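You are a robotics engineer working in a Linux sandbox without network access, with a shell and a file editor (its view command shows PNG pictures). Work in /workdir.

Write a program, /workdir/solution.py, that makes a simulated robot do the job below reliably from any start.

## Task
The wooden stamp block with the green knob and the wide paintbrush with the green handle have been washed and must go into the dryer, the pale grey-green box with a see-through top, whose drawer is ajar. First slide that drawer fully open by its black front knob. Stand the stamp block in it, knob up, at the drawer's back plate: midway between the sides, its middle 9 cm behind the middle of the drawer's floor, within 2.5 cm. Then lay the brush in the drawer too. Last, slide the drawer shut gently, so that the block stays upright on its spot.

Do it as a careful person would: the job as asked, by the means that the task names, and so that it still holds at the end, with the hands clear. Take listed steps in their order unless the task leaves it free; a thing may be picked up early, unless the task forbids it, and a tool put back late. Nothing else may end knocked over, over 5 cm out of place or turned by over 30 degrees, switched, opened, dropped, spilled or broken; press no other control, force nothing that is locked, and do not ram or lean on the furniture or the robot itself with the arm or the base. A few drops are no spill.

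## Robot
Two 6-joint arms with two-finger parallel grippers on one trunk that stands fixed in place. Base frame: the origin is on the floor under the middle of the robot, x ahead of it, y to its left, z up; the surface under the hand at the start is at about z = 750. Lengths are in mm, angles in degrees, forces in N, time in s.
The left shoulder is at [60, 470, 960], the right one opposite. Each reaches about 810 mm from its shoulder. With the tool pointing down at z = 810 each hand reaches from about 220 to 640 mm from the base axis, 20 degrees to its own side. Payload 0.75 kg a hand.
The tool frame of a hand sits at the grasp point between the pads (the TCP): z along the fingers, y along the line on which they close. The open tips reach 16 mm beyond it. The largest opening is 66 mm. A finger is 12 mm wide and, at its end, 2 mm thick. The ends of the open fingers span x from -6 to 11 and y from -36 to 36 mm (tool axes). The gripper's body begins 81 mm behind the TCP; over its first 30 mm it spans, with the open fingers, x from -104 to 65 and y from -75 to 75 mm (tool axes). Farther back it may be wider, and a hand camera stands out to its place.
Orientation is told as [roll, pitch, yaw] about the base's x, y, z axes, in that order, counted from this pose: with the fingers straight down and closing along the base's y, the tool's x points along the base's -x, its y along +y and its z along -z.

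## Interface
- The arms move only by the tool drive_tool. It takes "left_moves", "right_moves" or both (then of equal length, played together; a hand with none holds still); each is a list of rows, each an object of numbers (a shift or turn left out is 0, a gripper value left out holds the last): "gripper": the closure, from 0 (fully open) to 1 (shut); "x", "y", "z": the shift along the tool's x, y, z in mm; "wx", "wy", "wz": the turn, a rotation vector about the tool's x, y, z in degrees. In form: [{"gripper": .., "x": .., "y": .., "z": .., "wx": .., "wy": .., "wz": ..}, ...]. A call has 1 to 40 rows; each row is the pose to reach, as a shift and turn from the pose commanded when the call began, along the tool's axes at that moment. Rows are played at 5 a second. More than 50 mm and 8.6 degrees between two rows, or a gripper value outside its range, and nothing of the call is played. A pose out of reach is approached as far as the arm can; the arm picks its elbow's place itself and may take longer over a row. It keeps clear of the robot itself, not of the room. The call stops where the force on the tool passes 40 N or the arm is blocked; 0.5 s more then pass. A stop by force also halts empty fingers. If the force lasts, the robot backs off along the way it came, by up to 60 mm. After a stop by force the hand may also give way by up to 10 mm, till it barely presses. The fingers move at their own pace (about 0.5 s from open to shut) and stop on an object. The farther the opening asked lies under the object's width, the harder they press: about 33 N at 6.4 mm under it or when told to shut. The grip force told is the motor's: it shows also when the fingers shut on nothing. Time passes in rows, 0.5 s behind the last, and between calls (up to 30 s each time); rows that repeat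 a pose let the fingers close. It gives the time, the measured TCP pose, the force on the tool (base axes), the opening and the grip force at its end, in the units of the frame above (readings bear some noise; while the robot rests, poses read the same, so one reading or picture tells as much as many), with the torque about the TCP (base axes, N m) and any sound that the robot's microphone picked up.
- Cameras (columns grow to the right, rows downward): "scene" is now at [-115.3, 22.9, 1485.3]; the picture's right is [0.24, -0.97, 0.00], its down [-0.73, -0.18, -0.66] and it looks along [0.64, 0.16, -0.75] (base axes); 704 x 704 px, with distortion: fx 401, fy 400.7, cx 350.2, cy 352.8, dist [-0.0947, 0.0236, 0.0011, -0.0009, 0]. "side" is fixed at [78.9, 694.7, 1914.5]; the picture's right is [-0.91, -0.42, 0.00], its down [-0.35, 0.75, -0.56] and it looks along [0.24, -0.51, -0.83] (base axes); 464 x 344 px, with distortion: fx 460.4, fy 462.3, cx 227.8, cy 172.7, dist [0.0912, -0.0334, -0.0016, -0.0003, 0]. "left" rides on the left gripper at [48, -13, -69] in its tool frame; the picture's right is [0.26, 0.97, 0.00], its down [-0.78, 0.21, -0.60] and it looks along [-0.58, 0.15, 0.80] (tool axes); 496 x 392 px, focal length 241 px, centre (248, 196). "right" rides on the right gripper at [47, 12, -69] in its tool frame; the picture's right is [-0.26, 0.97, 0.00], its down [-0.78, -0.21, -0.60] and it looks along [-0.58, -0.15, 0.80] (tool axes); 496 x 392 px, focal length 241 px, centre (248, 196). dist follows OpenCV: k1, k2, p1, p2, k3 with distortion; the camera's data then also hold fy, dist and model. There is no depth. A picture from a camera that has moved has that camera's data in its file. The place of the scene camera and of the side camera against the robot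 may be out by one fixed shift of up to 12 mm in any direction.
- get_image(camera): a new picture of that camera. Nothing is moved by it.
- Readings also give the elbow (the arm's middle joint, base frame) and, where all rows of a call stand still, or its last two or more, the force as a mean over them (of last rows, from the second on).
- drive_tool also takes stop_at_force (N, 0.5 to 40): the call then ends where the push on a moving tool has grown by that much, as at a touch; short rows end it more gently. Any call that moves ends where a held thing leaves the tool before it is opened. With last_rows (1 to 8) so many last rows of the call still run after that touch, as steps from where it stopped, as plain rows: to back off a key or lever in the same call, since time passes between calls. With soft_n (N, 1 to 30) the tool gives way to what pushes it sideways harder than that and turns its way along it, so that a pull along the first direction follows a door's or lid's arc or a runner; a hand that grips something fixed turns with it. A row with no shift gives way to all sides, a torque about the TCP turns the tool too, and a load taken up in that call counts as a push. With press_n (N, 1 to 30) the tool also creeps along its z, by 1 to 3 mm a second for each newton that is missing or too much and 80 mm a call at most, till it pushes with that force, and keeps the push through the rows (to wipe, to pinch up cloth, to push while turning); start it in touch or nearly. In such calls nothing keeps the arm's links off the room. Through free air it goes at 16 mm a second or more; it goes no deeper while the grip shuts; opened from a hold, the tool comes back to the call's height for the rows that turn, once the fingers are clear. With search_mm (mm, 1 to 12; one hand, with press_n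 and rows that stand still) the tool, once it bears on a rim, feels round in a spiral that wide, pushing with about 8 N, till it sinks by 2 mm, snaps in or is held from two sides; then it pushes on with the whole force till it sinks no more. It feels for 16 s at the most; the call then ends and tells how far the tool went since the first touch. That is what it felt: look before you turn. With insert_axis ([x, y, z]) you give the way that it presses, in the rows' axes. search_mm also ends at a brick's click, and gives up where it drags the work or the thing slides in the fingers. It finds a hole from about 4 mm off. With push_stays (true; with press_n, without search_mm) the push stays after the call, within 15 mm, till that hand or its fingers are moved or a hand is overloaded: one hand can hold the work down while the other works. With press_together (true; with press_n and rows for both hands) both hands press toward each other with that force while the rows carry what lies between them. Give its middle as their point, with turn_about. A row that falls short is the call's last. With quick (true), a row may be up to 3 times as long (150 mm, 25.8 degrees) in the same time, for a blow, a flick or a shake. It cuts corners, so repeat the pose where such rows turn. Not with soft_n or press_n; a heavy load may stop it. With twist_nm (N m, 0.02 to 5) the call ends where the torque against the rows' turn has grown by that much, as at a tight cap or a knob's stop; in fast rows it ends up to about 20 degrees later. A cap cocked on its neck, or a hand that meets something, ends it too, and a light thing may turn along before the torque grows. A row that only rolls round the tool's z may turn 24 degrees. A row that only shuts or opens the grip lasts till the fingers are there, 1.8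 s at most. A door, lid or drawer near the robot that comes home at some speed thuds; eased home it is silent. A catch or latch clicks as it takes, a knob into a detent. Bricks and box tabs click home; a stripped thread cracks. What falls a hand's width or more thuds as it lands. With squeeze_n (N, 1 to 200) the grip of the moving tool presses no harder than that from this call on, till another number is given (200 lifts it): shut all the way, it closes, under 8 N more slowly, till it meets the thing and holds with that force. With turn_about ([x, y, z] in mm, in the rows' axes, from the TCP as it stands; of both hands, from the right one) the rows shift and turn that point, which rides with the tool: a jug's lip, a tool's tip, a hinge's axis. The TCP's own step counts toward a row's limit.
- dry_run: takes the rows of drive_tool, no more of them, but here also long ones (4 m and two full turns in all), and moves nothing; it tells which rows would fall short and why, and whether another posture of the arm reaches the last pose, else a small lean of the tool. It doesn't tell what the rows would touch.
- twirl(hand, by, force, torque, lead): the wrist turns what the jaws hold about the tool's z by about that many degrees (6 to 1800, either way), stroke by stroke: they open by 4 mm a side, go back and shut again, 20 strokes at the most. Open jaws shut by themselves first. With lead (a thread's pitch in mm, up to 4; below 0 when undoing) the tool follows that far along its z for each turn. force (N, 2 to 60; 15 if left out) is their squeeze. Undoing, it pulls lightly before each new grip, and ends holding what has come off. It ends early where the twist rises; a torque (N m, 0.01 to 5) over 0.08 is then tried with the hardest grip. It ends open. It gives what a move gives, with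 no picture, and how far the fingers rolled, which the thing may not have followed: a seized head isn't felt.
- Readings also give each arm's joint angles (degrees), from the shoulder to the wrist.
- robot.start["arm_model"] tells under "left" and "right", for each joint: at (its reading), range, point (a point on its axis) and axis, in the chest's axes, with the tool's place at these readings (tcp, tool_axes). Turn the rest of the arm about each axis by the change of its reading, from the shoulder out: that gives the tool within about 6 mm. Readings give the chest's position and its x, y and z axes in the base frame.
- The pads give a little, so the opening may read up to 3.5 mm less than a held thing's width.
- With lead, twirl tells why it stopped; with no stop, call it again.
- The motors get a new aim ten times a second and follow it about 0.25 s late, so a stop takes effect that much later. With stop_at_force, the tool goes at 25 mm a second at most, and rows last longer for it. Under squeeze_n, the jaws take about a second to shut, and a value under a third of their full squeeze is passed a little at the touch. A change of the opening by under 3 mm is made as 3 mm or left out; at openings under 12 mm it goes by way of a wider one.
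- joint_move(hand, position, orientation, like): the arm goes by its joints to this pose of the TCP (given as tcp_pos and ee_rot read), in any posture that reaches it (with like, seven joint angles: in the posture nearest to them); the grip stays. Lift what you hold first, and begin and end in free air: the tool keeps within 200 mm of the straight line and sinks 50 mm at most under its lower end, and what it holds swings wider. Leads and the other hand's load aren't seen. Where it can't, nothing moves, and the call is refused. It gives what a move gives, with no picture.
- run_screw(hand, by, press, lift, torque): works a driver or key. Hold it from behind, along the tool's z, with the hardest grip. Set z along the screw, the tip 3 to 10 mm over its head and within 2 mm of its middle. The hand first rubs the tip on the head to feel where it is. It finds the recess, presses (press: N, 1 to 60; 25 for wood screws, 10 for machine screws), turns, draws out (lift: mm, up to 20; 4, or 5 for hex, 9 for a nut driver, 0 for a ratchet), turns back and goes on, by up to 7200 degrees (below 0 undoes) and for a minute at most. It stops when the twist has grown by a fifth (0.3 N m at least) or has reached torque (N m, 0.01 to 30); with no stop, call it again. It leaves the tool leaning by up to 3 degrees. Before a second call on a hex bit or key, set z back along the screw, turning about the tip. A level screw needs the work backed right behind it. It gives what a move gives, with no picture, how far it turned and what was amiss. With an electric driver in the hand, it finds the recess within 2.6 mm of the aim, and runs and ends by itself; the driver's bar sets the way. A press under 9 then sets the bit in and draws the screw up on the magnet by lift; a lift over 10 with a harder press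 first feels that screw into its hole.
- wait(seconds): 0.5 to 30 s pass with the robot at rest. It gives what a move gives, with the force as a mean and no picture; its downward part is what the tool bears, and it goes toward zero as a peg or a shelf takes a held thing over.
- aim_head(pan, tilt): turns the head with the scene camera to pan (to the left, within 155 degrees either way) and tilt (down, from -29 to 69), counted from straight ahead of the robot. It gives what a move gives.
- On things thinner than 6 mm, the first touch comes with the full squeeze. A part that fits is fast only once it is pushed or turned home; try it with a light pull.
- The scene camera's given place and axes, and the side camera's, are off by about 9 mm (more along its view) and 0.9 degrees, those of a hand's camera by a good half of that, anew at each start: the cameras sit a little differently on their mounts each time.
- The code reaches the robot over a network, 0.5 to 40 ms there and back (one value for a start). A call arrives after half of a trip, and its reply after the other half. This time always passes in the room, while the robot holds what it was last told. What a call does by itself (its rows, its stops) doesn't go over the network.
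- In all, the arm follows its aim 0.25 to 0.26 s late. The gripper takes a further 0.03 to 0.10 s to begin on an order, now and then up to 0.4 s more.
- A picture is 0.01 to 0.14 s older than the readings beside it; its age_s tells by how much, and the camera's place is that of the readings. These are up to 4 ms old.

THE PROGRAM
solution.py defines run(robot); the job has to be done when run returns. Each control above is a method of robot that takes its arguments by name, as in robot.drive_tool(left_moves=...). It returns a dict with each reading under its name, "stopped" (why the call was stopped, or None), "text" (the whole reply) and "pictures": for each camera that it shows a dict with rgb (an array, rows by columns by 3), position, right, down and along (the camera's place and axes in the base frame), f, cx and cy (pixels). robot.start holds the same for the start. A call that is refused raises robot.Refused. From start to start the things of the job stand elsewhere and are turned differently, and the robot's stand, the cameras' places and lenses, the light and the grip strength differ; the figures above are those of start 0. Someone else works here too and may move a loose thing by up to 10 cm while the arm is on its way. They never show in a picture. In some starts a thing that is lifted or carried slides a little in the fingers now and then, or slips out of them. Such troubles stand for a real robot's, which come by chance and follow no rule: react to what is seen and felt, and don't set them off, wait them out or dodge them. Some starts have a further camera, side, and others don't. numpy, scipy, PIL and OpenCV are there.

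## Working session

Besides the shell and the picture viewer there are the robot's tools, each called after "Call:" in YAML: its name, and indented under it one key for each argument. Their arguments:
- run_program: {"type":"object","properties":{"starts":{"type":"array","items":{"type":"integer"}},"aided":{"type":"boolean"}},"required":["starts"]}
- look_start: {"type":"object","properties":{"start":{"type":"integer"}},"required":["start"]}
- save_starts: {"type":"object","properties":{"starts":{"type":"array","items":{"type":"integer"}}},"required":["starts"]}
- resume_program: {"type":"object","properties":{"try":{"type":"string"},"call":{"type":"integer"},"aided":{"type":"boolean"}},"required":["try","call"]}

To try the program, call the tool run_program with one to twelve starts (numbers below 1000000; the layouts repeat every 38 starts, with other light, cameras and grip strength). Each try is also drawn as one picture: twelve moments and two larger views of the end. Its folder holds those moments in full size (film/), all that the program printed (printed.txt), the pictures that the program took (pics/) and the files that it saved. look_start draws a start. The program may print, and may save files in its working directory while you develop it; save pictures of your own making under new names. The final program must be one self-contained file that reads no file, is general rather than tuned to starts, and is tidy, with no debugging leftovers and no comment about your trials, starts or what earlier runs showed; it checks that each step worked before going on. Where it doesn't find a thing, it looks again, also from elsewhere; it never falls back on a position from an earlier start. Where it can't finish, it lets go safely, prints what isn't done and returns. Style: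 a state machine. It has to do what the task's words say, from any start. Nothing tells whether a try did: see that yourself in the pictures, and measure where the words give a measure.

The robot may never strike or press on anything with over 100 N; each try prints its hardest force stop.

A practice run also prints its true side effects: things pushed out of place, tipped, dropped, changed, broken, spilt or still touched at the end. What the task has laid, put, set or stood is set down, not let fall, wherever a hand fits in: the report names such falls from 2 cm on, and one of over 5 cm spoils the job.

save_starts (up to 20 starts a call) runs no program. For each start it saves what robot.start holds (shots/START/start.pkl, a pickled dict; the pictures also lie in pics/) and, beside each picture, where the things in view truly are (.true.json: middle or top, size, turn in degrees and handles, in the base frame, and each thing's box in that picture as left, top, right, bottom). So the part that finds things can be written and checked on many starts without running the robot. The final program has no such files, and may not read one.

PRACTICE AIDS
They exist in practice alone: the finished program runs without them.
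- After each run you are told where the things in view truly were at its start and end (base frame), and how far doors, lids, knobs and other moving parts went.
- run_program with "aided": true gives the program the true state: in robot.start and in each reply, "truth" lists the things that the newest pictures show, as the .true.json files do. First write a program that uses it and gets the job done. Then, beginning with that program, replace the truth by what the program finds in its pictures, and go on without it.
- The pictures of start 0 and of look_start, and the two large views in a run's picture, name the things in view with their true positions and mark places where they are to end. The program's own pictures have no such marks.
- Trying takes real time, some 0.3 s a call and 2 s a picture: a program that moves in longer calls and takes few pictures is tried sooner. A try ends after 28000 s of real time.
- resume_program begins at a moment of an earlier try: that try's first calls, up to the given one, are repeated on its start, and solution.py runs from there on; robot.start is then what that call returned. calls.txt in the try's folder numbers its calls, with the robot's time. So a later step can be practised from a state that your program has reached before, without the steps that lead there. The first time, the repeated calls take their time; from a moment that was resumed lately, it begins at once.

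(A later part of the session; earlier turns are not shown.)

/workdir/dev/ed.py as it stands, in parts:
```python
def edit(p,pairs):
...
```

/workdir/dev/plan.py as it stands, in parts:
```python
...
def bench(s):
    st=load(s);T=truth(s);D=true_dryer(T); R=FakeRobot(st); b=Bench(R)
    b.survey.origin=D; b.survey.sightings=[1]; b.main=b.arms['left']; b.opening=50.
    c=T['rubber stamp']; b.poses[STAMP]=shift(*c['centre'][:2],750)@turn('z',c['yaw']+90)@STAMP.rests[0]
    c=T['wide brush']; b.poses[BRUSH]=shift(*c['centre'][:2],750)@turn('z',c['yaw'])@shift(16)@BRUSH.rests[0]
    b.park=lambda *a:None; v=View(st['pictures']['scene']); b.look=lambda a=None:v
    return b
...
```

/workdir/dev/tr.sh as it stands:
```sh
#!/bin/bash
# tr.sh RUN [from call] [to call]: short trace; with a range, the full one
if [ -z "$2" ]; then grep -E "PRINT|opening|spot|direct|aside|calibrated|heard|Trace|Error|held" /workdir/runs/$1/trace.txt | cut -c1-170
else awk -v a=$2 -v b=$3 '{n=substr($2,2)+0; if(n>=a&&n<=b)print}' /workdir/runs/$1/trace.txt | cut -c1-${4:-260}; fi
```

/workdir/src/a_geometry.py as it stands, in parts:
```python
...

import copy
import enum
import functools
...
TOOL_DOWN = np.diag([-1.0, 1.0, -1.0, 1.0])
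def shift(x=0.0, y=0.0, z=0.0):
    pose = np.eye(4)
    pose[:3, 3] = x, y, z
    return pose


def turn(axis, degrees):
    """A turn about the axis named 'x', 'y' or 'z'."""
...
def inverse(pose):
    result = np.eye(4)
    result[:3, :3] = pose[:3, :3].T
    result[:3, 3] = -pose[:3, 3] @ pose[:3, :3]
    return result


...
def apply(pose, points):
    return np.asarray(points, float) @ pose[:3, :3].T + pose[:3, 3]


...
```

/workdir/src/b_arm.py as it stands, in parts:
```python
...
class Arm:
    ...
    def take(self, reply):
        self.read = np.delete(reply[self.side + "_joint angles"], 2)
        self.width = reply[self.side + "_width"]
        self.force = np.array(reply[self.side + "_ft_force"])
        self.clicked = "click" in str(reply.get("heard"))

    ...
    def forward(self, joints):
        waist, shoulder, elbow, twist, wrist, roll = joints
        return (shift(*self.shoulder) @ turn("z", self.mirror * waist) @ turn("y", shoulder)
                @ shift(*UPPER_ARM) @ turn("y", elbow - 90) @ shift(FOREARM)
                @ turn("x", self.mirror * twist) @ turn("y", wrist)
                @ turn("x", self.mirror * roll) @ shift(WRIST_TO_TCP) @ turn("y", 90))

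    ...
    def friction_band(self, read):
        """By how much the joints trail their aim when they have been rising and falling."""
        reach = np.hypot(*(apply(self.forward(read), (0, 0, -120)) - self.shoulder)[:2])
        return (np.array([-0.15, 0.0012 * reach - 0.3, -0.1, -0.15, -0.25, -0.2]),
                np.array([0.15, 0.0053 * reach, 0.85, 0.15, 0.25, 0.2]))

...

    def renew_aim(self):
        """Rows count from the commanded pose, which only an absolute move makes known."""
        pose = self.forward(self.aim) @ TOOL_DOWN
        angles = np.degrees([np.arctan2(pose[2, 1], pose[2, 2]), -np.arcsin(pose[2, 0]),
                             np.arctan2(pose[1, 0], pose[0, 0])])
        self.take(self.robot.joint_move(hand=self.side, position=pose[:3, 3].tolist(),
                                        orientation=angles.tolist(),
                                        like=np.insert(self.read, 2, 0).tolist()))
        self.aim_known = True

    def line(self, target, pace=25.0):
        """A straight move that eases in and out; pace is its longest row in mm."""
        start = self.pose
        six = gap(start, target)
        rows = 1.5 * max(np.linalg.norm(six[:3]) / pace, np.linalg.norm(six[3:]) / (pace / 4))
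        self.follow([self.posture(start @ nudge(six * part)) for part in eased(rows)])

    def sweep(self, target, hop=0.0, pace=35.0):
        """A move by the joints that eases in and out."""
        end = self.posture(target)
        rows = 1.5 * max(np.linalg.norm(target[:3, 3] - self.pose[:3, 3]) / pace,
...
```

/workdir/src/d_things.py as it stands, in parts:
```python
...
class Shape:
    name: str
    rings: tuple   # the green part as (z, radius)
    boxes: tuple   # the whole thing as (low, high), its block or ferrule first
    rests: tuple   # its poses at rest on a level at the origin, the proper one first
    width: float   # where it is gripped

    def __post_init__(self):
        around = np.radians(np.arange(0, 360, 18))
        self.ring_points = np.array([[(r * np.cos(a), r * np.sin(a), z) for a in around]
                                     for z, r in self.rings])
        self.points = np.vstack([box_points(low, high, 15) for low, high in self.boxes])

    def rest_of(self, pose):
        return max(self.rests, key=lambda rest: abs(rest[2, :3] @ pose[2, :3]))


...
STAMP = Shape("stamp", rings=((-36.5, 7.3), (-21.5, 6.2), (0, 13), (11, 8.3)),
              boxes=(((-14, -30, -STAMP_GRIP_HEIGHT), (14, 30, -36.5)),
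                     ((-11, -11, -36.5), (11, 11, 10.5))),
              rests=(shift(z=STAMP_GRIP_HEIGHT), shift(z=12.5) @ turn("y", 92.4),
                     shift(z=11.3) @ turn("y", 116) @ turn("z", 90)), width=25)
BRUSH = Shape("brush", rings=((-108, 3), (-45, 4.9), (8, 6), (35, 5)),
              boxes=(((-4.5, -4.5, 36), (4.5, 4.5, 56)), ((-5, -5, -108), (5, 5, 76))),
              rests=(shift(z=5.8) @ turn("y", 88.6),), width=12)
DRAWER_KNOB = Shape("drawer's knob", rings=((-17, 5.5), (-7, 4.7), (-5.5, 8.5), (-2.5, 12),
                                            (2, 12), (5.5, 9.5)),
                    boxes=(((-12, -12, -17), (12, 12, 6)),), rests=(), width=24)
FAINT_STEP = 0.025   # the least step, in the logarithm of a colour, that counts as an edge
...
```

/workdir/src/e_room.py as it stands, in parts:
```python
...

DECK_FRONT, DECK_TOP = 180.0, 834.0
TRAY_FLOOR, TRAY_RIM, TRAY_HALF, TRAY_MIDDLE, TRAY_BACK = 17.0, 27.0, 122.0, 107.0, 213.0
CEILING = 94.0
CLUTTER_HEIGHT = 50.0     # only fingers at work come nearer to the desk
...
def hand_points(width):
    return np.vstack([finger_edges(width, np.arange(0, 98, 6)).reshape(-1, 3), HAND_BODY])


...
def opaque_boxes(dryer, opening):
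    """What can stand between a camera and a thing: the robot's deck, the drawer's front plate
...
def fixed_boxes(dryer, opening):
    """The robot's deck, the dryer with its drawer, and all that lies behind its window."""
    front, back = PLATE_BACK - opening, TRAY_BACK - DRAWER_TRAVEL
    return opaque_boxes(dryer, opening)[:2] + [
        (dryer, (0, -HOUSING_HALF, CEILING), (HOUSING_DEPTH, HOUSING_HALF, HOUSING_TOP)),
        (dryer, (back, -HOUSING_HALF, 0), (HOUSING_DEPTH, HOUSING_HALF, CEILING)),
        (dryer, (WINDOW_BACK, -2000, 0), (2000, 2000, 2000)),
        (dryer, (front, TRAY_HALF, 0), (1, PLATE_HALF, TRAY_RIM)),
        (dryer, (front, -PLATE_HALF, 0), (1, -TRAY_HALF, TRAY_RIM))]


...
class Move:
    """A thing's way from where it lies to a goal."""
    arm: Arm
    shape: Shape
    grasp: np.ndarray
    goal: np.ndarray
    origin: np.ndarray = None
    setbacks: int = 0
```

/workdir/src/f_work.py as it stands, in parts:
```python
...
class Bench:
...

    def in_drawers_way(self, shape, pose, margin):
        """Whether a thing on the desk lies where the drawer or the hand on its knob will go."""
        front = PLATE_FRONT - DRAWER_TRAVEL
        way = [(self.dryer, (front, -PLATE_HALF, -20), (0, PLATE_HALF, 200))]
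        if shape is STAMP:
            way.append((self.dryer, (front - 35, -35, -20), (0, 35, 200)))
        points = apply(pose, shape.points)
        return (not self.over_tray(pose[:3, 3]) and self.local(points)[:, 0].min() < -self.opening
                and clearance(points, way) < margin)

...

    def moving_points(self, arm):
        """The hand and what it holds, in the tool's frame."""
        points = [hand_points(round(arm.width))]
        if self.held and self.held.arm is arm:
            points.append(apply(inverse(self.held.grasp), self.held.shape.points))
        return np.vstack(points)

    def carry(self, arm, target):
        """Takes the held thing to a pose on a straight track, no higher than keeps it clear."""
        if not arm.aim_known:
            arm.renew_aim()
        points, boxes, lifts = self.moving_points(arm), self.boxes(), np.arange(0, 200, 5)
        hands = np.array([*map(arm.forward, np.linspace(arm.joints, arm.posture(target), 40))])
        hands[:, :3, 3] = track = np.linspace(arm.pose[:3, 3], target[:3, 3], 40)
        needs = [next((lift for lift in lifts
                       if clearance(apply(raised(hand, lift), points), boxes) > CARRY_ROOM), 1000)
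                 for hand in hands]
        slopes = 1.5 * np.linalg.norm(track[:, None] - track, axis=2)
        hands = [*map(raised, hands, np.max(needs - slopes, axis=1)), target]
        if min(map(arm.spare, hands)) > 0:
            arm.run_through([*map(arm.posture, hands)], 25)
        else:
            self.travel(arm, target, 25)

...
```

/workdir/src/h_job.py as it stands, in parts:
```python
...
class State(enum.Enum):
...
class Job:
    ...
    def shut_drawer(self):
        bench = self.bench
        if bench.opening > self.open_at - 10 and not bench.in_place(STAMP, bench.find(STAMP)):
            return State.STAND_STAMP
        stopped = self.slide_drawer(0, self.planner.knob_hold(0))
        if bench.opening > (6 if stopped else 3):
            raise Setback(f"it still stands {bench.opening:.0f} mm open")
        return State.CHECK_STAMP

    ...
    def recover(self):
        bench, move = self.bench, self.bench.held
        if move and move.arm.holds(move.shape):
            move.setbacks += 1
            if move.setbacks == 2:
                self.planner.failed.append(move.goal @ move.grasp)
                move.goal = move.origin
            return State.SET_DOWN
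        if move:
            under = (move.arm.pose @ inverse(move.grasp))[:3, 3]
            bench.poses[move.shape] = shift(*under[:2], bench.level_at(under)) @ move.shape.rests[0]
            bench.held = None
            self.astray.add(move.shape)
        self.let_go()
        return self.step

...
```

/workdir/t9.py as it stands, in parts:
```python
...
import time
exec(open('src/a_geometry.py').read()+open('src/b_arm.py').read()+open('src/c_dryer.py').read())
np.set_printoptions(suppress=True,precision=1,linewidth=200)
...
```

```bash
cd /workdir && for r in runs/013* runs/015* runs/016*; do [ -f $r/trace.txt ] || continue; echo -n "$(basename $r): "; grep -E "SHUT_DRAWER" $r/trace.txt | grep -E "heard|opening|felt" | awk '{ if ($4=="opening") printf " o%s",$5; else if ($4=="felt") printf " %s",$5; else printf " [%s]", substr($0, index($0,"heard")+8, 12)} END {printf "  true:"}'; grep -ihE "drawer|slid" $r/*.txt | grep -iE "went|ended|end" | head -1 | cut -c1-120; echo; done; ls runs/016_start29
```

```text
013_start25:   true:
013_start26:   true:
013_start28:   true:
013_start29:   true:
013_start30:  o204.6 ['click'}] True o0.2 o-1.9  true:
013_start31:  o205.9 ['click'}] True o1.3 o1.4  true:
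015_start63:  o205.6 ['click'}] True o1.4 o0.2  true:
015_start64:  o205.6 ['click'}] True o0.4 o-0.4  true:
015_start65:  o205.6 ['click'}] True o-0.8 o-0.8  true:
015_start66:  o206.3 ['click'}] True o0.4 o0.7  true:
015_start67:  o204.6 ['click'}] True o0.8 o0.4  true:
015_start68:  o204.0 ['click'}] True o0.8 o0.7  true:
015_start70:  o207.0 ['click'}] True o1.3 o1.0  true:
015_start71:  o206.2 ['click'}] True o0.5 o2.1  true:
015_start72:  o204.9 ['click'}] True o0.7 o-1.0  true:
015_start73:  o205.3 ['click'}] True o0.6 o2.1  true:
015_start74:  o205.3 ['click'}] True o1.3 o0.9  true:
015_start75:  o206.2 ['click'}] True o0.4 o1.0  true:
016_start12:  o202.2 ['click'}] True o0.7 o1.7  true:
016_start2:  o208.6 ['click'}] True o0.4 o0.2  true:
016_start25:   true:
016_start26:  o206.2 ['click'}] True o1.7 o3.4  true:
016_start28:  o206.5 ['click'}] True o0.0 o1.8  true:
016_start29:  o203.8 ['click'}] True o1.5 o-2.0  true:
calls.txt
film
film.png
log.pkl
pics
printed.txt
solution.py
trace.txt
```

```bash
cd /workdir && cp -r src src_bak3 && cd dev && cat > e1.py <<'EOF'
from ed import edit
edit('a_geometry.py',[("import copy\n","import contextlib\nimport copy\n")])
edit('b_arm.py',[(("    def renew_aim(self):","    def line(self"),'''    def renew_aim(self):
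        """Rows count from the commanded pose, which only an absolute move makes known.

        That is needed at first, after a stop, and where the arm lags more than friction explains.
        """
        lag = self.read - self.aim
        usual = np.clip(lag, *self.friction_band(self.read))
        if self.aim_known and np.abs(lag - usual).max() < 1:
            return
        self.aim, self.aim_known = self.read - usual, False
        pose = self.forward(self.aim) @ TOOL_DOWN
        angles = np.degrees([np.arctan2(pose[2, 1], pose[2, 2]), -np.arcsin(pose[2, 0]),
                             np.arctan2(pose[1, 0], pose[0, 0])])
        with contextlib.suppress(self.robot.Refused):
            self.take(self.robot.joint_move(hand=self.side, position=pose[:3, 3].tolist(),
                                            orientation=angles.tolist(),
                                            like=np.insert(self.read, 2, 0).tolist()))
            self.aim_known = True

''')])
edit('d_things.py',[("    width: float   # where it is gripped\n","    width: float   # where it is gripped\n    swing: float   # how far it may turn between the fingers on the way\n"),
 ('''shift(z=11.3) @ turn("y", 116) @ turn("z", 90)), width=25)''','''shift(z=11.3) @ turn("y", 116) @ turn("z", 90)), width=25, swing=20)'''),
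 ('''turn("y", 88.6),), width=12)''','''turn("y", 88.6),), width=12, swing=45)'''),
 ('''rests=(), width=24)''','''rests=(), width=24, swing=0)''')])
edit('e_room.py',[('''    front, back = PLATE_BACK - opening, TRAY_BACK - DRAWER_TRAVEL
    return opaque_boxes(dryer, opening)[:2] + [
''','''    front, back = PLATE_BACK - opening, TRAY_BACK - DRAWER_TRAVEL
    (_, *deck), plate, _ = opaque_boxes(dryer, opening)
    return [
        (shift(DECK_MARGIN, 0, DECK_MARGIN), *deck), plate,
'''),
 ("DECK_FRONT, DECK_TOP = 180.0, 834.0\n","DECK_FRONT, DECK_TOP = 180.0, 834.0\nDECK_MARGIN = 8.0         # the robot keeps its hands off itself\n"),
 ("    setbacks: int = 0\n","    undone: bool = False   # the goal has become the origin\n")])
edit('f_work.py',[(("    def moving_points(self, arm):","        hands = np.array([*map(arm.forward, np.linspace"),'''    def moving_points(self, arm):
        """The hand and what it holds, however that may have swung, in the tool's frame."""
        points = [hand_points(round(arm.width))]
        if self.held and self.held.arm is arm:
            shape = self.held.shape
            points += [apply(turn("y", swing) @ inverse(self.held.grasp), shape.points)
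                       for swing in np.linspace(-shape.swing, shape.swing, 5)]
        return np.vstack(points)

    def carry(self, arm, target):
        """Takes the held thing to a pose on a straight track, no higher than keeps it clear.

        When it is taken back after a setback, the drawer may stand anywhere.
        """
        arm.renew_aim()
        points, boxes, lifts = self.moving_points(arm), self.boxes(), np.arange(0, 200, 5)
        if self.held.undone:
            boxes.append(self.drawers_way(PLATE_TOP))
'''),
 ('''        if not arm.aim_known:
            arm.renew_aim()
''','''        arm.renew_aim()
'''),
 (("    def in_drawers_way(self","        points = apply(pose, shape.points)"),'''    def drawers_way(self, top, half=PLATE_HALF, ahead=0.0):
        return self.dryer, (PLATE_FRONT - DRAWER_TRAVEL - ahead, -half, -20), (0, half, top)

    def in_drawers_way(self, shape, pose, margin):
        """Whether a thing on the desk lies where the drawer or the hand on its knob will go."""
        way = [self.drawers_way(200)] + [self.drawers_way(200, 35, 35)] * (shape is STAMP)
''')])
edit('h_job.py',[('''            move.setbacks += 1
            if move.setbacks == 2:
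                self.planner.failed.append(move.goal @ move.grasp)
                move.goal = move.origin
''','''            if not move.undone:
                self.planner.failed.append(move.goal @ move.grasp)
                move.goal, move.undone = move.origin, True
'''),
 ('''        if bench.opening > (6 if stopped else 3):
''','''        if bench.opening > (6 if stopped and self.visits[State.SHUT_DRAWER] > 1 else 3):
''')])
EOF
python3 e1.py && cd .. && python3 build.py dev/trace.py && cat dev/plan.py | head -60
```

```text
1877 lines
from lib import *
import time
def bench(s):
    st=load(s);T=truth(s);D=true_dryer(T); R=FakeRobot(st); b=Bench(R)
    b.survey.origin=D; b.survey.sightings=[1]; b.main=b.arms['left']; b.opening=50.
    c=T['rubber stamp']; b.poses[STAMP]=shift(*c['centre'][:2],750)@turn('z',c['yaw']+90)@STAMP.rests[0]
    c=T['wide brush']; b.poses[BRUSH]=shift(*c['centre'][:2],750)@turn('z',c['yaw'])@shift(16)@BRUSH.rests[0]
    b.park=lambda *a:None; v=View(st['pictures']['scene']); b.look=lambda a=None:v
    return b
def desc(b,m):
    h=inverse(b.dryer)@m.goal@m.grasp; g=inverse(b.dryer)@m.goal
    return f"{m.arm.side[0]}->{g[:2,3].round()} tilt {np.degrees(np.arccos(-h[2,2])):.0f}/{np.degrees(np.arcsin(h[2,1])):.0f} hd {heading(-h[:3,0]):.0f}"
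def kd(h): return f"lean {np.degrees(np.arcsin(h[0,2])):.0f} roll {np.degrees(np.arcsin(h[2,1])):.0f}"
if __name__=='__main__':
  for s in map(int,sys.argv[1:]) if len(sys.argv)>1 else range(38):
    b=bench(s); P=Planner(b); t=time.time(); o=f'{s:2}'
    try:
        for sh in (BRUSH,STAMP):
            if b.in_drawers_way(sh,b.poses[sh],8):
                c,m=P.aside(sh); o+=f' ASIDE {sh.name} {c:.1f} {desc(b,m)};'; b.poses[sh]=m.goal
        o+=' open '+kd(P.knob_hold(205)); b.opening=205.
        for sh in (STAMP,BRUSH):
            for k in range(3):
                c=P.direct(sh)[0]; m=P.stowing(sh); o+=f' | {sh.name} {c:.1f} {desc(b,m)}'; b.poses[sh]=m.goal
                if b.in_place(sh,b.poses[sh]): break
        o+=' | shut '+kd(P.knob_hold(0))
    except Setback as e: o+=' !!! '+str(e)
    print(o,'%.0fs'%(time.time()-t),flush=True)
```

```bash
cd /workdir/dev && (python3 plan.py $(seq 0 18) > /tmp/p1.txt 2>&1 & python3 plan.py $(seq 19 37) > /tmp/p2.txt 2>&1; wait); cat /tmp/p1.txt /tmp/p2.txt | cut -c1-260 | sed 's/ tilt / t/g; s/ hd / h/g; s/lean //g; s/roll //g'
```

```text
 0 open 20 0 | stamp 3.6 l->[-13.   0.] t30/0 h-0 | brush 0.1 l->[-113.  -16.] t10/-0 h90 | shut 20 -10 3s
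 1 open 20 0 | stamp 3.6 l->[-13.   0.] t30/0 h-0 | brush 0.1 l->[-109.   15.] t10/-0 h-105 | shut 20 -10 3s
 2 open 25 -10 | stamp 13.2 l->[-19.   0.] t40/0 h-12 | brush 61.0 r->[-370. -210.] t10/-0 h90 | brush 4.8 l->[-113.   16.] t20/0 h90 | shut 40 -10 11s
 3 open 20 0 | stamp 3.6 l->[-13.   0.] t30/0 h-0 | brush 4.6 l->[-134.   15.] t15/15 h75 | shut 20 -10 2s
 4 ASIDE brush 7.2 l->[-400.  -30.] t10/0 h90; open 25 -10 | stamp 13.4 l->[-19.   0.] t40/0 h-12 | brush 4.9 l->[-113.   16.] t20/0 h90 | shut 40 -10 11s
 5 open 20 -10 | stamp 4.9 l->[-19.   0.] t40/0 h-3 | brush inf r->[-340. -150.] t0/-0 h90 | brush 0.2 l->[-134.   15.] t10/-0 h-105 | shut 25 -10 6s
 6 open 20 0 | stamp 3.2 l->[-13.   0.] t30/0 h-0 | brush 2.7 l->[-113.   16.] t20/-0 h-90 | shut 20 0 2s
 7 ASIDE brush 4.9 l->[-340. -150.] t18/15 h93; open 20 -10 | stamp 5.1 l->[-19.   0.] t33/-15 h5 | brush 0.2 l->[-134.   15.] t10/-0 h-105 | shut 25 -10 5s
 8 open 20 0 | stamp 3.2 l->[-13.   0.] t30/0 h-0 | brush 9.1 r->[-280. -240.] t10/0 h-90 | brush 1.4 l->[-113.   16.] t10/0 h90 | shut 20 0 6s
 9 open 25 -10 | stamp 13.4 l->[-19.   0.] t40/0 h-12 | brush inf r->[-370. -210.] t0/-0 h90 | brush 4.7 l->[-113.   16.] t20/0 h90 | shut 40 -10 15s
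10 open 20 0 | stamp 3.2 l->[-13.   0.] t30/0 h-0 | brush 1.7 l->[-113.   16.] t0/0 h-90 | shut 20 0 4s
11 open 20 0 | stamp 3.2 l->[-13.   0.] t30/0 h-0 | brush 0.9 l->[-109.   15.] t10/-0 h-105 | shut 20 0 4s
12 open 20 20 | stamp 154.2 l->[-220. -240.] t20/0 h165 | stamp 3.4 l->[-13.   0.] t30/0 h0 | brush 0.0 l->[-113.   16.] t0/-0 h-90 | shut 20 20 48s
13 open 20 0 | stamp 6.8 l->[-19.   0.] t25/-15 h2 | brush 3.6 l->[-105.   14.] t10/0 h-120 | shut 20 0 4s
14 open 20 -10 | stamp 5.7 l->[-19.   0.] t33/-15 h5 | brush 4.2 l->[-113.  -16.] t20/-0 h90 | shut 25 -10 3s
15 ASIDE brush 0.7 l->[-340. -180.] t20/-0 h90; open 20 -10 | stamp 5.9 l->[-19.   0.] t33/-15 h5 | brush 0.2 l->[-134.   15.] t10/0 h75 | shut 25 -10 5s
16 ASIDE brush 2.4 r->[-340. -180.] t10/0 h90; open 20 -10 | stamp 6.5 l->[-13.   0.] t40/0 h-0 | brush 0.2 l->[-134.   15.] t10/0 h75 | shut 25 -10 7s
17 ASIDE brush 9.6 l->[-370.  -60.] t18/-15 h-93; open 25 -10 | stamp 13.2 l->[-19.   0.] t40/0 h-12 | brush 4.8 l->[-113.   16.] t20/0 h90 | shut 40 -10 11s
18 ASIDE brush 0.5 l->[-340. -180.] t10/-0 h90; open 20 -10 | stamp 8.4 l->[-19.   0.] t33/-15 h5 | brush 0.2 l->[-134.   15.] t10/0 h75 | shut 25 -10 4s
19 ASIDE brush 1.0 l->[-340. -180.] t10/-0 h-90; open 20 -10 | stamp 4.9 l->[-19.   0.] t40/0 h-3 | brush 0.2 l->[-134.   15.] t10/0 h75 | shut 25 -10 5s
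20 open 20 -10 | stamp 6.7 l->[-19.   0.] t40/0 h-3 | brush 23.8 r->[-370. -240.] t0/0 h90 | brush 0.9 l->[-113.   16.] t20/0 h90 | shut 35 0 7s
21 open 20 -10 | stamp 6.8 l->[-19.   0.] t40/0 h-3 | brush 9.3 r->[-370. -240.] t10/-0 h-90 | brush 0.9 l->[-113.   16.] t20/0 h90 | shut 25 -10 7s
22 open 20 -10 | stamp 6.2 l->[-19.   0.] t40/0 h-3 | brush 10.3 r->[-370. -240.] t10/-0 h90 | brush 0.9 l->[-113.   16.] t20/0 h90 | shut 35 0 6s
23 open 20 -10 | stamp 6.3 l->[-19.   0.] t40/0 h-3 | brush 5.0 l->[-83.  49.] t20/-0 h15 | shut 35 0 3s
24 open 20 -10 | stamp 5.7 l->[-19.   0.] t33/-15 h5 | brush inf r->[-340. -150.] t15/15 h90 | brush 0.2 l->[-134.   15.] t10/-0 h-105 | shut 25 -10 6s
25 open 20 -10 | stamp 6.4 l->[-19.   0.] t33/-15 h5 | brush inf r->[-340. -150.] t0/-0 h-90 | brush 0.2 l->[-134.   15.] t10/-0 h-105 | shut 25 -10 6s
26 ASIDE brush 0.0 l->[-340. -180.] t0/-0 h-90; open 20 0 | stamp 3.6 l->[-13.   0.] t30/0 h-0 | brush 0.0 l->[-138.   16.] t0/-0 h-90 | shut 20 -10 6s
27 open 20 -30 | stamp 35.6 l->[-19.   0.] t41/-30 h13 | brush 18.0 l->[-142.  -15.] t20/0 h75 | shut 25 -30 5s
28 open 20 0 | stamp 5.4 l->[-19.   0.] t20/0 h3 | brush 67.7 r->[-280. -180.] t10/0 h120 | brush 0.6 l->[-113.   16.] t0/-0 h-90 | shut 20 0 9s
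29 open 20 -10 | stamp 6.6 l->[-13.   0.] t40/0 h-0 | brush 9.9 r->[-340. -150.] t0/0 h-90 | brush 0.2 l->[-134.   15.] t10/-0 h-105 | shut 25 -10 9s
30 ASIDE brush 6.8 l->[-370. -210.] t20/0 h90; open 25 -10 | stamp 13.5 l->[-19.   0.] t40/0 h-12 | brush 4.8 l->[-113.   16.] t20/0 h90 | shut 40 -10 13s
31 open 20 0 | stamp 3.6 l->[-13.   0.] t30/0 h-0 | brush 7.7 l->[-134.   15.] t18/-15 h72 | shut 20 -10 2s
32 ASIDE brush 6.6 l->[-370. -210.] t20/0 h90; open 25 -10 | stamp 13.4 l->[-19.   0.] t40/0 h-12 | brush 4.8 l->[-113.   16.] t20/0 h90 | shut 40 -10 15s
33 open 20 -10 | stamp 5.1 l->[-19.   0.] t33/-15 h5 | brush 7.5 l->[-138.   16.] t15/-15 h-90 | shut 25 -10 3s
34 open 25 -10 | stamp 13.3 l->[-19.   0.] t40/0 h-12 | brush inf r->[-370. -210.] t0/-0 h90 | brush 4.8 l->[-113.   16.] t20/0 h90 | shut 40 -10 13s
35 ASIDE brush 20.5 l->[-400.  -30.] t18/15 h-93; open 25 -10 | stamp 13.4 l->[-19.   0.] t40/0 h-12 | brush 4.9 l->[-113.   16.] t20/0 h90 | shut 40 -10 14s
36 open 20 0 | stamp 3.8 l->[-19.   0.] t30/0 h-3 | brush 8.7 l->[-134.   15.] t20/0 h-105 | shut 20 -10 3s
37 open 20 0 | stamp 3.6 l->[-13.   0.] t30/0 h-0 | brush 0.9 l->[-109.   15.] t10/0 h-105 | shut 20 -10 3s
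```

Call:
run_program:
  starts: [2,12,27,35,36,5]
  aided: true

```text
start 2: the program ran to its end; ended at 558 s after 260 calls; force stops 0; side effects: none; picture: runs/018_start2/film.png
truly, at the start (base frame, mm): dryer drawer middle [686.0, 135.0, 782.0], slid to 50.0 (shut 0.0, open 205.0); rubber stamp middle [391.0, 161.0, 783.0], turned -90.0 degrees; dryer tray top [732.0, 135.0, 765.0], turned -90.0 degrees; wide brush middle [281.0, -172.0, 756.0], turned 98.0 degrees; gesso cup middle [570.0, -70.0, 771.0], turned -90.0 degrees; gesso pump middle [709.0, -165.0, 923.0], slid to -0.0 (shut 0.0, open 13.0); practice canvas board middle [585.0, -295.0, 752.0], turned -86.0 degrees; mixing cup middle [670.0, -65.0, 771.0], turned -90.0 degrees; gesso bottle middle [720.0, -165.0, 820.0], turned -90.0 degrees
truly, at the end (base frame, mm): dryer drawer middle [531.0, 136.0, 782.0], slid to 204.7 (shut 0.0, open 205.0); rubber stamp middle [657.0, 138.0, 800.0], turned -100.0 degrees; dryer tray top [577.0, 136.0, 765.0], turned -90.0 degrees; wide brush middle [370.0, -140.0, 756.0], turned 89.0 degrees; paint rag middle [342.0, -655.0, 751.0], its own corners [[250.0, -589.0, 751.0], [280.0, -747.0, 753.0], [434.0, -722.0, 753.0], [409.0, -564.0, 751.0]], 100% lying open; wheel head middle [585.0, -480.0, 789.0], turned to -0.0 degrees (shut 0.0, open 360.0)
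truly, parts that move: dryer drawer slides from 0 (shut) to 205 (open) mm: 50 at the start, 50 to 205 on the way, 204.7 at the end; gesso pump slides from 0 (shut) to 13 (open) mm: -0 at the start, -0 to -0 on the way, -0 at the end; wheel head turns from 0 (shut) to 360 (open) degrees: -0 at the start, -0 to -0 on the way, -0 at the end; mixer power button slides from 0 (shut) to 2 (open) mm: -0 at the start, -0 to -0 on the way, -0 at the end; dryer dial turns from 0 (shut) to 180 (open) degrees: 0 at the start, 0 to 0 on the way, 0 at the end; dryer fan turns from 0 (shut) to 360 (open) degrees: 0 at the start, -0.3 to 0 on the way, -0.3 at the end; mixer cup slides from 0 (shut) to 4 (open) mm: -0 at the start, -0 to -0 on the way, -0 at the end; mixer counterweight turns from 0 (shut) to 360 (open) degrees: 0 at the start, 0 to 0 on the way, 0 at the end
Could not pick a thing up: the brush is no longer there
Could not pick a thing up: the fingers do not get down beside the brush
Could not pick a thing up: the fingers do not get down beside the brush
Could not pick a thing up: the fingers do not get down beside the brush
Could not pick a thing up: the brush has moved
Could not pick a thing up: the brush has moved
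Could not pick a thing up: the fingers do not get down beside the brush
Could not pick a thing up: the brush has moved
Could not pick a thing up: the fingers do not get down beside the brush
Not done: lay the brush in the drawer; slide the drawer shut; see that the stamp still stands; take the hands clear.

start 12: the program ran to its end; ended at 352 s after 180 calls; force stops 0; side effects: none; picture: runs/018_start12/film.png
truly, at the start (base frame, mm): dryer drawer middle [425.0, 546.0, 782.0], slid to 50.0 (shut 0.0, open 205.0); rubber stamp middle [192.0, 286.0, 783.0], turned -45.0 degrees; dryer tray top [457.0, 578.0, 765.0], turned -45.0 degrees; wide brush middle [388.0, 100.0, 756.0], turned 133.0 degrees; gesso cup middle [488.0, 318.0, 771.0], turned -45.0 degrees; gesso pump middle [653.0, 349.0, 923.0], slid to -0.0 (shut 0.0, open 13.0); mixing cup middle [555.0, 392.0, 771.0], turned -45.0 degrees; paint dryer middle [513.0, 633.0, 802.0], turned -45.0 degrees; dryer dial middle [646.0, 646.0, 861.0], turned to 0.0 degrees (shut 0.0, open 180.0); gesso bottle middle [661.0, 357.0, 820.0], turned -45.0 degrees
truly, at the end (base frame, mm): dryer drawer middle [461.0, 581.0, 782.0], slid to -0.0 (shut 0.0, open 205.0); rubber stamp middle [550.0, 670.0, 800.0], turned -45.0 degrees; dryer tray top [493.0, 613.0, 765.0], turned -45.0 degrees; wide brush middle [479.0, 598.0, 773.0], turned 136.0 degrees; paint dryer middle [513.0, 633.0, 802.0], turned -45.0 degrees; gesso cup middle [488.0, 318.0, 771.0], turned -45.0 degrees; mixing cup middle [555.0, 392.0, 771.0], turned -45.0 degrees
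truly, parts that move: dryer drawer slides from 0 (shut) to 205 (open) mm: 50 at the start, 0 to 202.1 on the way, -0 at the end; gesso pump slides from 0 (shut) to 13 (open) mm: -0 at the start, -0 to -0 on the way, -0 at the end; dryer dial turns from 0 (shut) to 180 (open) degrees: 0 at the start, 0 to 0 on the way, 0 at the end; pen drawer slides from 0 (shut) to 300 (open) mm: 0 at the start, 0 to 0 on the way, 0 at the end; mixer cup slides from 0 (shut) to 4 (open) mm: -0 at the start, -0 to -0 on the way, -0 at the end; mixer power button slides from 0 (shut) to 2 (open) mm: -0 at the start, -0 to -0 on the way, -0 at the end; wheel head turns from 0 (shut) to 360 (open) degrees: -0 at the start, -0 to -0 on the way, -0 at the end; dryer fan turns from 0 (shut) to 360 (open) degrees: 0 at the start, 0 to 0 on the way, -0 at the end
Done: the stamp stands on its spot and the brush lies in the shut drawer.

start 27: the program ran to its end; ended at 272 s after 143 calls; force stops 0; side effects: none; picture: runs/018_start27/film.png
truly, at the start (base frame, mm): dryer drawer middle [708.0, 192.0, 782.0], slid to 50.0 (shut 0.0, open 205.0); rubber stamp middle [474.0, -45.0, 783.0], turned -45.0 degrees; dryer tray top [740.0, 224.0, 765.0], turned -45.0 degrees; wide brush middle [391.0, -74.0, 756.0], turned -38.0 degrees
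truly, at the end (base frame, mm): dryer drawer middle [743.0, 227.0, 782.0], slid to 0.2 (shut 0.0, open 205.0); rubber stamp middle [836.0, 310.0, 800.0], turned -35.0 degrees; dryer tray top [775.0, 259.0, 765.0], turned -45.0 degrees; wide brush middle [745.0, 230.0, 773.0], turned -59.0 degrees
truly, parts that move: dryer drawer slides from 0 (shut) to 205 (open) mm: 50 at the start, 0.2 to 205 on the way, 0.2 at the end; dryer fan turns from 0 (shut) to 360 (open) degrees: 0 at the start, -0.3 to 0 on the way, -0.3 at the end; dryer dial turns from 0 (shut) to 180 (open) degrees: 0 at the start, 0 to 0 on the way, 0 at the end; mixer power button slides from 0 (shut) to 2 (open) mm: -0 at the start, -0 to -0 on the way, -0 at the end; gesso pump slides from 0 (shut) to 13 (open) mm: -0 at the start, -0 to -0 on the way, -0 at the end; mixer cup slides from 0 (shut) to 4 (open) mm: -0 at the start, -0 to -0 on the way, -0 at the end
Done: the stamp stands on its spot and the brush lies in the shut drawer.

start 35: the program ran to its end; ended at 330 s after 200 calls; force stops 0; side effects: none; picture: runs/018_start35/film.png
truly, at the start (base frame, mm): dryer drawer middle [687.0, 135.0, 782.0], slid to 50.0 (shut 0.0, open 205.0); rubber stamp middle [350.0, 150.0, 783.0], turned -90.0 degrees; dryer tray top [732.0, 135.0, 765.0], turned -90.0 degrees; wide brush middle [538.0, 70.0, 756.0], turned -118.0 degrees; gesso cup middle [570.0, -70.0, 771.0], turned -90.0 degrees; gesso pump middle [709.0, -165.0, 923.0], slid to -0.0 (shut 0.0, open 13.0); mixing cup middle [670.0, -65.0, 771.0], turned -90.0 degrees; practice canvas board middle [585.0, -295.0, 752.0], turned -86.0 degrees; gesso bottle middle [720.0, -165.0, 820.0], turned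 -90.0 degrees
truly, at the end (base frame, mm): dryer drawer middle [736.0, 135.0, 782.0], slid to -0.0 (shut 0.0, open 205.0); rubber stamp middle [862.0, 130.0, 800.0], turned -102.0 degrees; dryer tray top [781.0, 135.0, 765.0], turned -90.0 degrees; wide brush middle [763.0, 136.0, 773.0], turned 91.0 degrees; paint rag middle [342.0, -655.0, 751.0], its own corners [[250.0, -589.0, 751.0], [280.0, -747.0, 753.0], [434.0, -722.0, 753.0], [409.0, -564.0, 751.0]], 100% lying open; wheel head middle [585.0, -480.0, 789.0], turned to -0.0 degrees (shut 0.0, open 360.0)
truly, parts that move: dryer drawer slides from 0 (shut) to 205 (open) mm: 50 at the start, -0 to 205 on the way, -0 at the end; gesso pump slides from 0 (shut) to 13 (open) mm: -0 at the start, -0 to -0 on the way, -0 at the end; wheel head turns from 0 (shut) to 360 (open) degrees: -0 at the start, -0 to -0 on the way, -0 at the end; mixer power button slides from 0 (shut) to 2 (open) mm: -0 at the start, -0 to -0 on the way, -0 at the end; dryer dial turns from 0 (shut) to 180 (open) degrees: 0 at the start, 0 to 0 on the way, 0 at the end; mixer cup slides from 0 (shut) to 4 (open) mm: -0 at the start, -0 to -0 on the way, -0 at the end; mixer counterweight turns from 0 (shut) to 360 (open) degrees: 0 at the start, 0 to 0 on the way, 0 at the end; dryer fan turns from 0 (shut) to 360 (open) degrees: 0 at the start, -0.2 to 0 on the way, -0.1 at the end
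Could not pick a thing up: the brush has moved
Done: the stamp stands on its spot and the brush lies in the shut drawer.

start 36: the program ran to its end; ended at 214 s after 135 calls; force stops 0; side effects: none; picture: runs/018_start36/film.png
truly, at the start (base frame, mm): dryer drawer middle [637.0, 333.0, 782.0], slid to 50.0 (shut 0.0, open 205.0); rubber stamp middle [423.0, 130.0, 783.0], turned -45.0 degrees; dryer tray top [670.0, 366.0, 765.0], turned -45.0 degrees; wide brush middle [442.0, -76.0, 756.0], turned 117.0 degrees
truly, at the end (base frame, mm): dryer drawer middle [672.0, 369.0, 782.0], slid to -0.0 (shut 0.0, open 205.0); rubber stamp middle [766.0, 452.0, 800.0], turned -32.0 degrees; dryer tray top [704.0, 401.0, 765.0], turned -45.0 degrees; wide brush middle [676.0, 371.0, 773.0], turned 120.0 degrees
truly, parts that move: dryer drawer slides from 0 (shut) to 205 (open) mm: 50 at the start, -0 to 205 on the way, -0 at the end; gesso pump slides from 0 (shut) to 13 (open) mm: -0 at the start, -0 to -0 on the way, -0 at the end; pen drawer slides from 0 (shut) to 300 (open) mm: 0 at the start, 0 to 0 on the way, 0 at the end; mixer power button slides from 0 (shut) to 2 (open) mm: -0 at the start, -0 to -0 on the way, -0 at the end; dryer dial turns from 0 (shut) to 180 (open) degrees: 0 at the start, 0 to 0 on the way, 0 at the end; dryer fan turns from 0 (shut) to 360 (open) degrees: 0 at the start, -0.1 to 0 on the way, -0.1 at the end; mixer cup slides from 0 (shut) to 4 (open) mm: -0 at the start, -0 to -0 on the way, -0 at the end; mixer counterweight turns from 0 (shut) to 360 (open) degrees: 0 at the start, 0 to 0 on the way, 0 at the end
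Done: the stamp stands on its spot and the brush lies in the shut drawer.

start 5: the program ran to its end; ended at 332 s after 189 calls; force stops 0; side effects: none; picture: runs/018_start5/film.png
truly, at the start (base frame, mm): dryer drawer middle [637.0, 135.0, 782.0], slid to 50.0 (shut 0.0, open 205.0); rubber stamp middle [339.0, 132.0, 783.0], turned -90.0 degrees; dryer tray top [682.0, 135.0, 765.0], turned -90.0 degrees; wide brush middle [325.0, -199.0, 756.0], turned 107.0 degrees; gesso cup middle [520.0, -70.0, 771.0], turned -90.0 degrees; gesso pump middle [659.0, -165.0, 923.0], slid to -0.0 (shut 0.0, open 13.0)
truly, at the end (base frame, mm): dryer drawer middle [686.0, 135.0, 782.0], slid to 0.1 (shut 0.0, open 205.0); rubber stamp middle [815.0, 132.0, 800.0], turned -77.0 degrees; wide brush middle [716.0, 134.0, 773.0], turned 90.0 degrees; paint rag middle [292.0, -655.0, 751.0], its own corners [[200.0, -589.0, 751.0], [230.0, -747.0, 753.0], [384.0, -722.0, 753.0], [359.0, -564.0, 751.0]], 100% lying open; wheel head middle [535.0, -480.0, 789.0], turned to -0.0 degrees (shut 0.0, open 360.0); banding wheel middle [535.0, -480.0, 765.0], turned -90.0 degrees; half-done ring painting middle [490.0, -685.0, 752.0], turned -96.0 degrees
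truly, parts that move: dryer drawer slides from 0 (shut) to 205 (open) mm: 50 at the start, 0.1 to 205 on the way, 0.1 at the end; gesso pump slides from 0 (shut) to 13 (open) mm: -0 at the start, -0 to -0 on the way, -0 at the end; wheel head turns from 0 (shut) to 360 (open) degrees: -0 at the start, -0 to -0 on the way, -0 at the end; dryer dial turns from 0 (shut) to 180 (open) degrees: 0 at the start, 0 to 0 on the way, 0 at the end; mixer cup slides from 0 (shut) to 4 (open) mm: -0 at the start, -0 to -0 on the way, -0 at the end; dryer fan turns from 0 (shut) to 360 (open) degrees: 0 at the start, 0 to 0 on the way, 0 at the end; mixer power button slides from 0 (shut) to 2 (open) mm: -0 at the start, -0 to -0 on the way, -0 at the end; mixer counterweight turns from 0 (shut) to 360 (open) degrees: 0 at the start, 0 to 0 on the way, 0 at the end
Could not pick a thing up: the brush has moved
Done: the stamp stands on its spot and the brush lies in the shut drawer.
```

```bash
cd /workdir && bash dev/tr.sh 018_start2 | cut -c1-150 | sed -n 1,75p
```

```text
  38.1 c15  CLEAR_WAY   calibrated [-1.4 -0.1 -0.3  6.5  0.9 -0.1] opening 49.4 [667.2 122.1 750.3] -0.8
  46.0 c17  CLEAR_WAY   spot brush [-396.  -292.9    5.8] up0.02 hx97 hz97 [ 267.3 -165.5  756.1]
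  49.8 c19  CLEAR_WAY   spot stamp [-283.5   26.1   54.9] up1.00 hx-0 hz0 [384.1 152.  805.2]
  52.5 c21  OPEN_DRAWER opening 49.8
  70.7 c33  OPEN_DRAWER opening 204.8
  76.2 c38  OPEN_DRAWER opening 206.2
  77.2 c40  STAND_STAMP opening 206.5
  79.5 c42  STAND_STAMP spot stamp [-283.1   25.5   54.9] up1.00 hx-0 hz0 [384.5 151.4 805.2]
  79.5 c42  STAND_STAMP direct 13.3 1s [-19.    0.   72.5] up1.00 hx-12 hz0
  87.8 c44  STAND_STAMP aside 12.2 5s ('left', '[-340.     0.    55.5] up1.00 hx30 hz0')
  96.6 c46  PICK_UP     spot stamp [-283.9   24.7   54.9] up1.00 hx-0 hz0 [383.6 150.6 805.2]
  98.4 c48  PICK_UP     spot stamp [-284.1   24.5   54.9] up1.00 hx-2 hz0 [383.4 150.4 805.2]
 128.8 c70  STAND_STAMP opening 210.7
 131.9 c72  STAND_STAMP spot stamp [-17.9   4.   72.5] up1.00 hx-7 hz0 [649.4 126.3 822.8]
 135.1 c74  LAY_BRUSH   opening 206.5
 138.4 c76  LAY_BRUSH   spot brush [-394.3 -295.3    5.8] up0.02 hx97 hz97 [ 269.  -167.9  756.1]
 138.4 c76  LAY_BRUSH   direct inf 0s None
 146.9 c78  LAY_BRUSH   aside 7.2 6s ('right', '[-370.  -210.     5.8] up0.02 hx90 hz90')
 171.2 c88  PICK_UP     calibrated [-0.1 -2.2  1.9  0.4 -0.8 -5. ] opening 206.3 [674.8 136.1 748.8] -0.2
 177.2 c90  PICK_UP     spot brush [-401.4 -299.5    5.8] up0.02 hx98 hz98 [ 272.2 -161.7  754.6]
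 178.9 c92  PICK_UP     spot brush [-400.7 -299.6    5.8] up0.02 hx98 hz98 [ 272.9 -161.8  754.6]
 216.9 c121 LAY_BRUSH   opening 205.0
 220.1 c123 LAY_BRUSH   spot brush [-374.4 -221.     5.8] up0.02 hx87 hz87 [299.5 -83.4 754.6]
 220.1 c123 LAY_BRUSH   direct 4.7 0s [-113.    16.    22.8] up0.02 hx90 hz90
 227.9 c125 PICK_UP     spot brush False False
 227.9 c125 PICK_UP     PRINT Could not pick a thing up: the brush is no longer there
 236.2 c129 LAY_BRUSH   opening 205.0
 239.3 c131 LAY_BRUSH   spot brush [-301.4 -266.5    5.8] up0.02 hx89 hz89 [ 372.3 -129.1  754.6]
 239.3 c131 LAY_BRUSH   direct 78.8 0s [-113.    16.    22.8] up0.02 hx90 hz90
 246.5 c133 LAY_BRUSH   aside 6.7 5s ('right', '[-370.  -180.     5.8] up0.02 hx90 hz90')
 255.1 c135 PICK_UP     spot brush [-308.1 -263.6    5.8] up0.02 hx89 hz89 [ 365.6 -126.2  754.6]
 256.9 c137 PICK_UP     spot brush [-308.1 -264.1    5.8] up0.02 hx89 hz89 [ 365.6 -126.7  754.6]
 263.1 c143 PICK_UP     PRINT Could not pick a thing up: the fingers do not get down beside the brush
 277.2 c149 LAY_BRUSH   opening 204.8
 280.5 c151 LAY_BRUSH   spot brush [-298.4 -263.8    5.8] up0.02 hx89 hz89 [ 375.3 -126.5  754.6]
 280.5 c151 LAY_BRUSH   direct 78.3 0s [-113.    16.    22.8] up0.02 hx90 hz90
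 289.1 c153 LAY_BRUSH   aside 6.7 4s ('right', '[-340.  -210.     5.8] up0.02 hx90 hz90')
 298.8 c155 PICK_UP     spot brush [-301.8 -268.3    5.8] up0.02 hx89 hz89 [ 371.9 -130.9  754.6]
 300.5 c157 PICK_UP     spot brush [-301.4 -269.2    5.8] up0.02 hx89 hz89 [ 372.3 -131.8  754.6]
 306.4 c163 PICK_UP     PRINT Could not pick a thing up: the fingers do not get down beside the brush
 323.0 c169 LAY_BRUSH   opening 205.8
 326.1 c171 LAY_BRUSH   spot brush [-299.5 -265.4    5.8] up0.02 hx89 hz89 [ 374.2 -128.   754.6]
 326.1 c171 LAY_BRUSH   direct 78.8 0s [-113.    16.    22.8] up0.02 hx90 hz90
 334.7 c173 LAY_BRUSH   aside 9.1 5s ('right', '[-340.  -210.     5.8] up0.02 hx90 hz90')
 345.3 c175 PICK_UP     spot brush [-301.3 -268.7    5.8] up0.02 hx89 hz89 [ 372.4 -131.3  754.6]
 347.0 c177 PICK_UP     spot brush [-300.8 -269.4    5.8] up0.02 hx89 hz89 [ 372.9 -132.   754.6]
 353.3 c183 PICK_UP     PRINT Could not pick a thing up: the fingers do not get down beside the brush
 370.0 c189 LAY_BRUSH   opening 204.5
 373.1 c191 LAY_BRUSH   spot brush [-299.2 -264.3    5.8] up0.02 hx89 hz89 [ 374.5 -126.9  754.6]
 373.1 c191 LAY_BRUSH   direct 78.3 0s [-113.    16.    22.8] up0.02 hx90 hz90
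 381.7 c193 LAY_BRUSH   aside 9.2 6s ('right', '[-370.  -180.     5.8] up0.02 hx90 hz90')
 390.6 c195 PICK_UP     spot brush [-307.9 -260.7    5.8] up0.02 hx89 hz89 [ 365.9 -123.2  754.6]
 390.6 c195 PICK_UP     PRINT Could not pick a thing up: the brush has moved
 403.0 c200 LAY_BRUSH   opening 205.4
 406.4 c202 LAY_BRUSH   spot brush [-297.1 -265.4    5.8] up0.02 hx89 hz89 [ 376.6 -128.1  754.6]
 406.4 c202 LAY_BRUSH   direct 79.4 0s [-113.    16.    22.8] up0.02 hx90 hz90
 414.9 c204 LAY_BRUSH   aside 10.2 5s ('right', '[-370.  -180.     5.8] up0.02 hx90 hz90')
 423.6 c206 PICK_UP     spot brush [-308.1 -262.9    5.8] up0.02 hx89 hz89 [ 365.6 -125.4  754.6]
 423.6 c206 PICK_UP     PRINT Could not pick a thing up: the brush has moved
 435.8 c211 LAY_BRUSH   opening 205.2
 439.1 c213 LAY_BRUSH   spot brush [-297.4 -265.1    5.8] up0.02 hx89 hz89 [ 376.3 -127.7  754.6]
 439.1 c213 LAY_BRUSH   direct 79.2 0s [-113.    16.    22.8] up0.02 hx90 hz90
 448.1 c215 LAY_BRUSH   aside 10.2 4s ('right', '[-370.  -180.     5.8] up0.02 hx90 hz90')
 458.0 c217 PICK_UP     spot brush [-302.5 -266.3    5.8] up0.02 hx89 hz89 [ 371.2 -128.9  754.6]
 459.6 c219 PICK_UP     spot brush [-302.6 -264.9    5.8] up0.02 hx89 hz89 [ 371.1 -127.5  754.6]
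 465.9 c225 PICK_UP     PRINT Could not pick a thing up: the fingers do not get down beside the brush
 482.4 c231 LAY_BRUSH   opening 205.9
 485.4 c233 LAY_BRUSH   spot brush [-298.6 -265.5    5.8] up0.02 hx89 hz89 [ 375.1 -128.1  754.6]
 485.4 c233 LAY_BRUSH   direct 79.1 0s [-113.    16.    22.8] up0.02 hx90 hz90
 493.9 c235 LAY_BRUSH   aside 10.7 5s ('right', '[-370.  -180.     5.8] up0.02 hx90 hz90')
 502.8 c237 PICK_UP     spot brush [-307.4 -262.3    5.8] up0.02 hx89 hz89 [ 366.3 -124.9  754.6]
 502.8 c237 PICK_UP     PRINT Could not pick a thing up: the brush has moved
 515.2 c242 LAY_BRUSH   opening 205.6
 518.3 c244 LAY_BRUSH   spot brush [-298.1 -265.5    5.8] up0.02 hx88 hz88 [ 375.6 -128.1  754.6]
 518.3 c244 LAY_BRUSH   direct 79.2 0s [-113.    16.    22.8] up0.02 hx90 hz90
```

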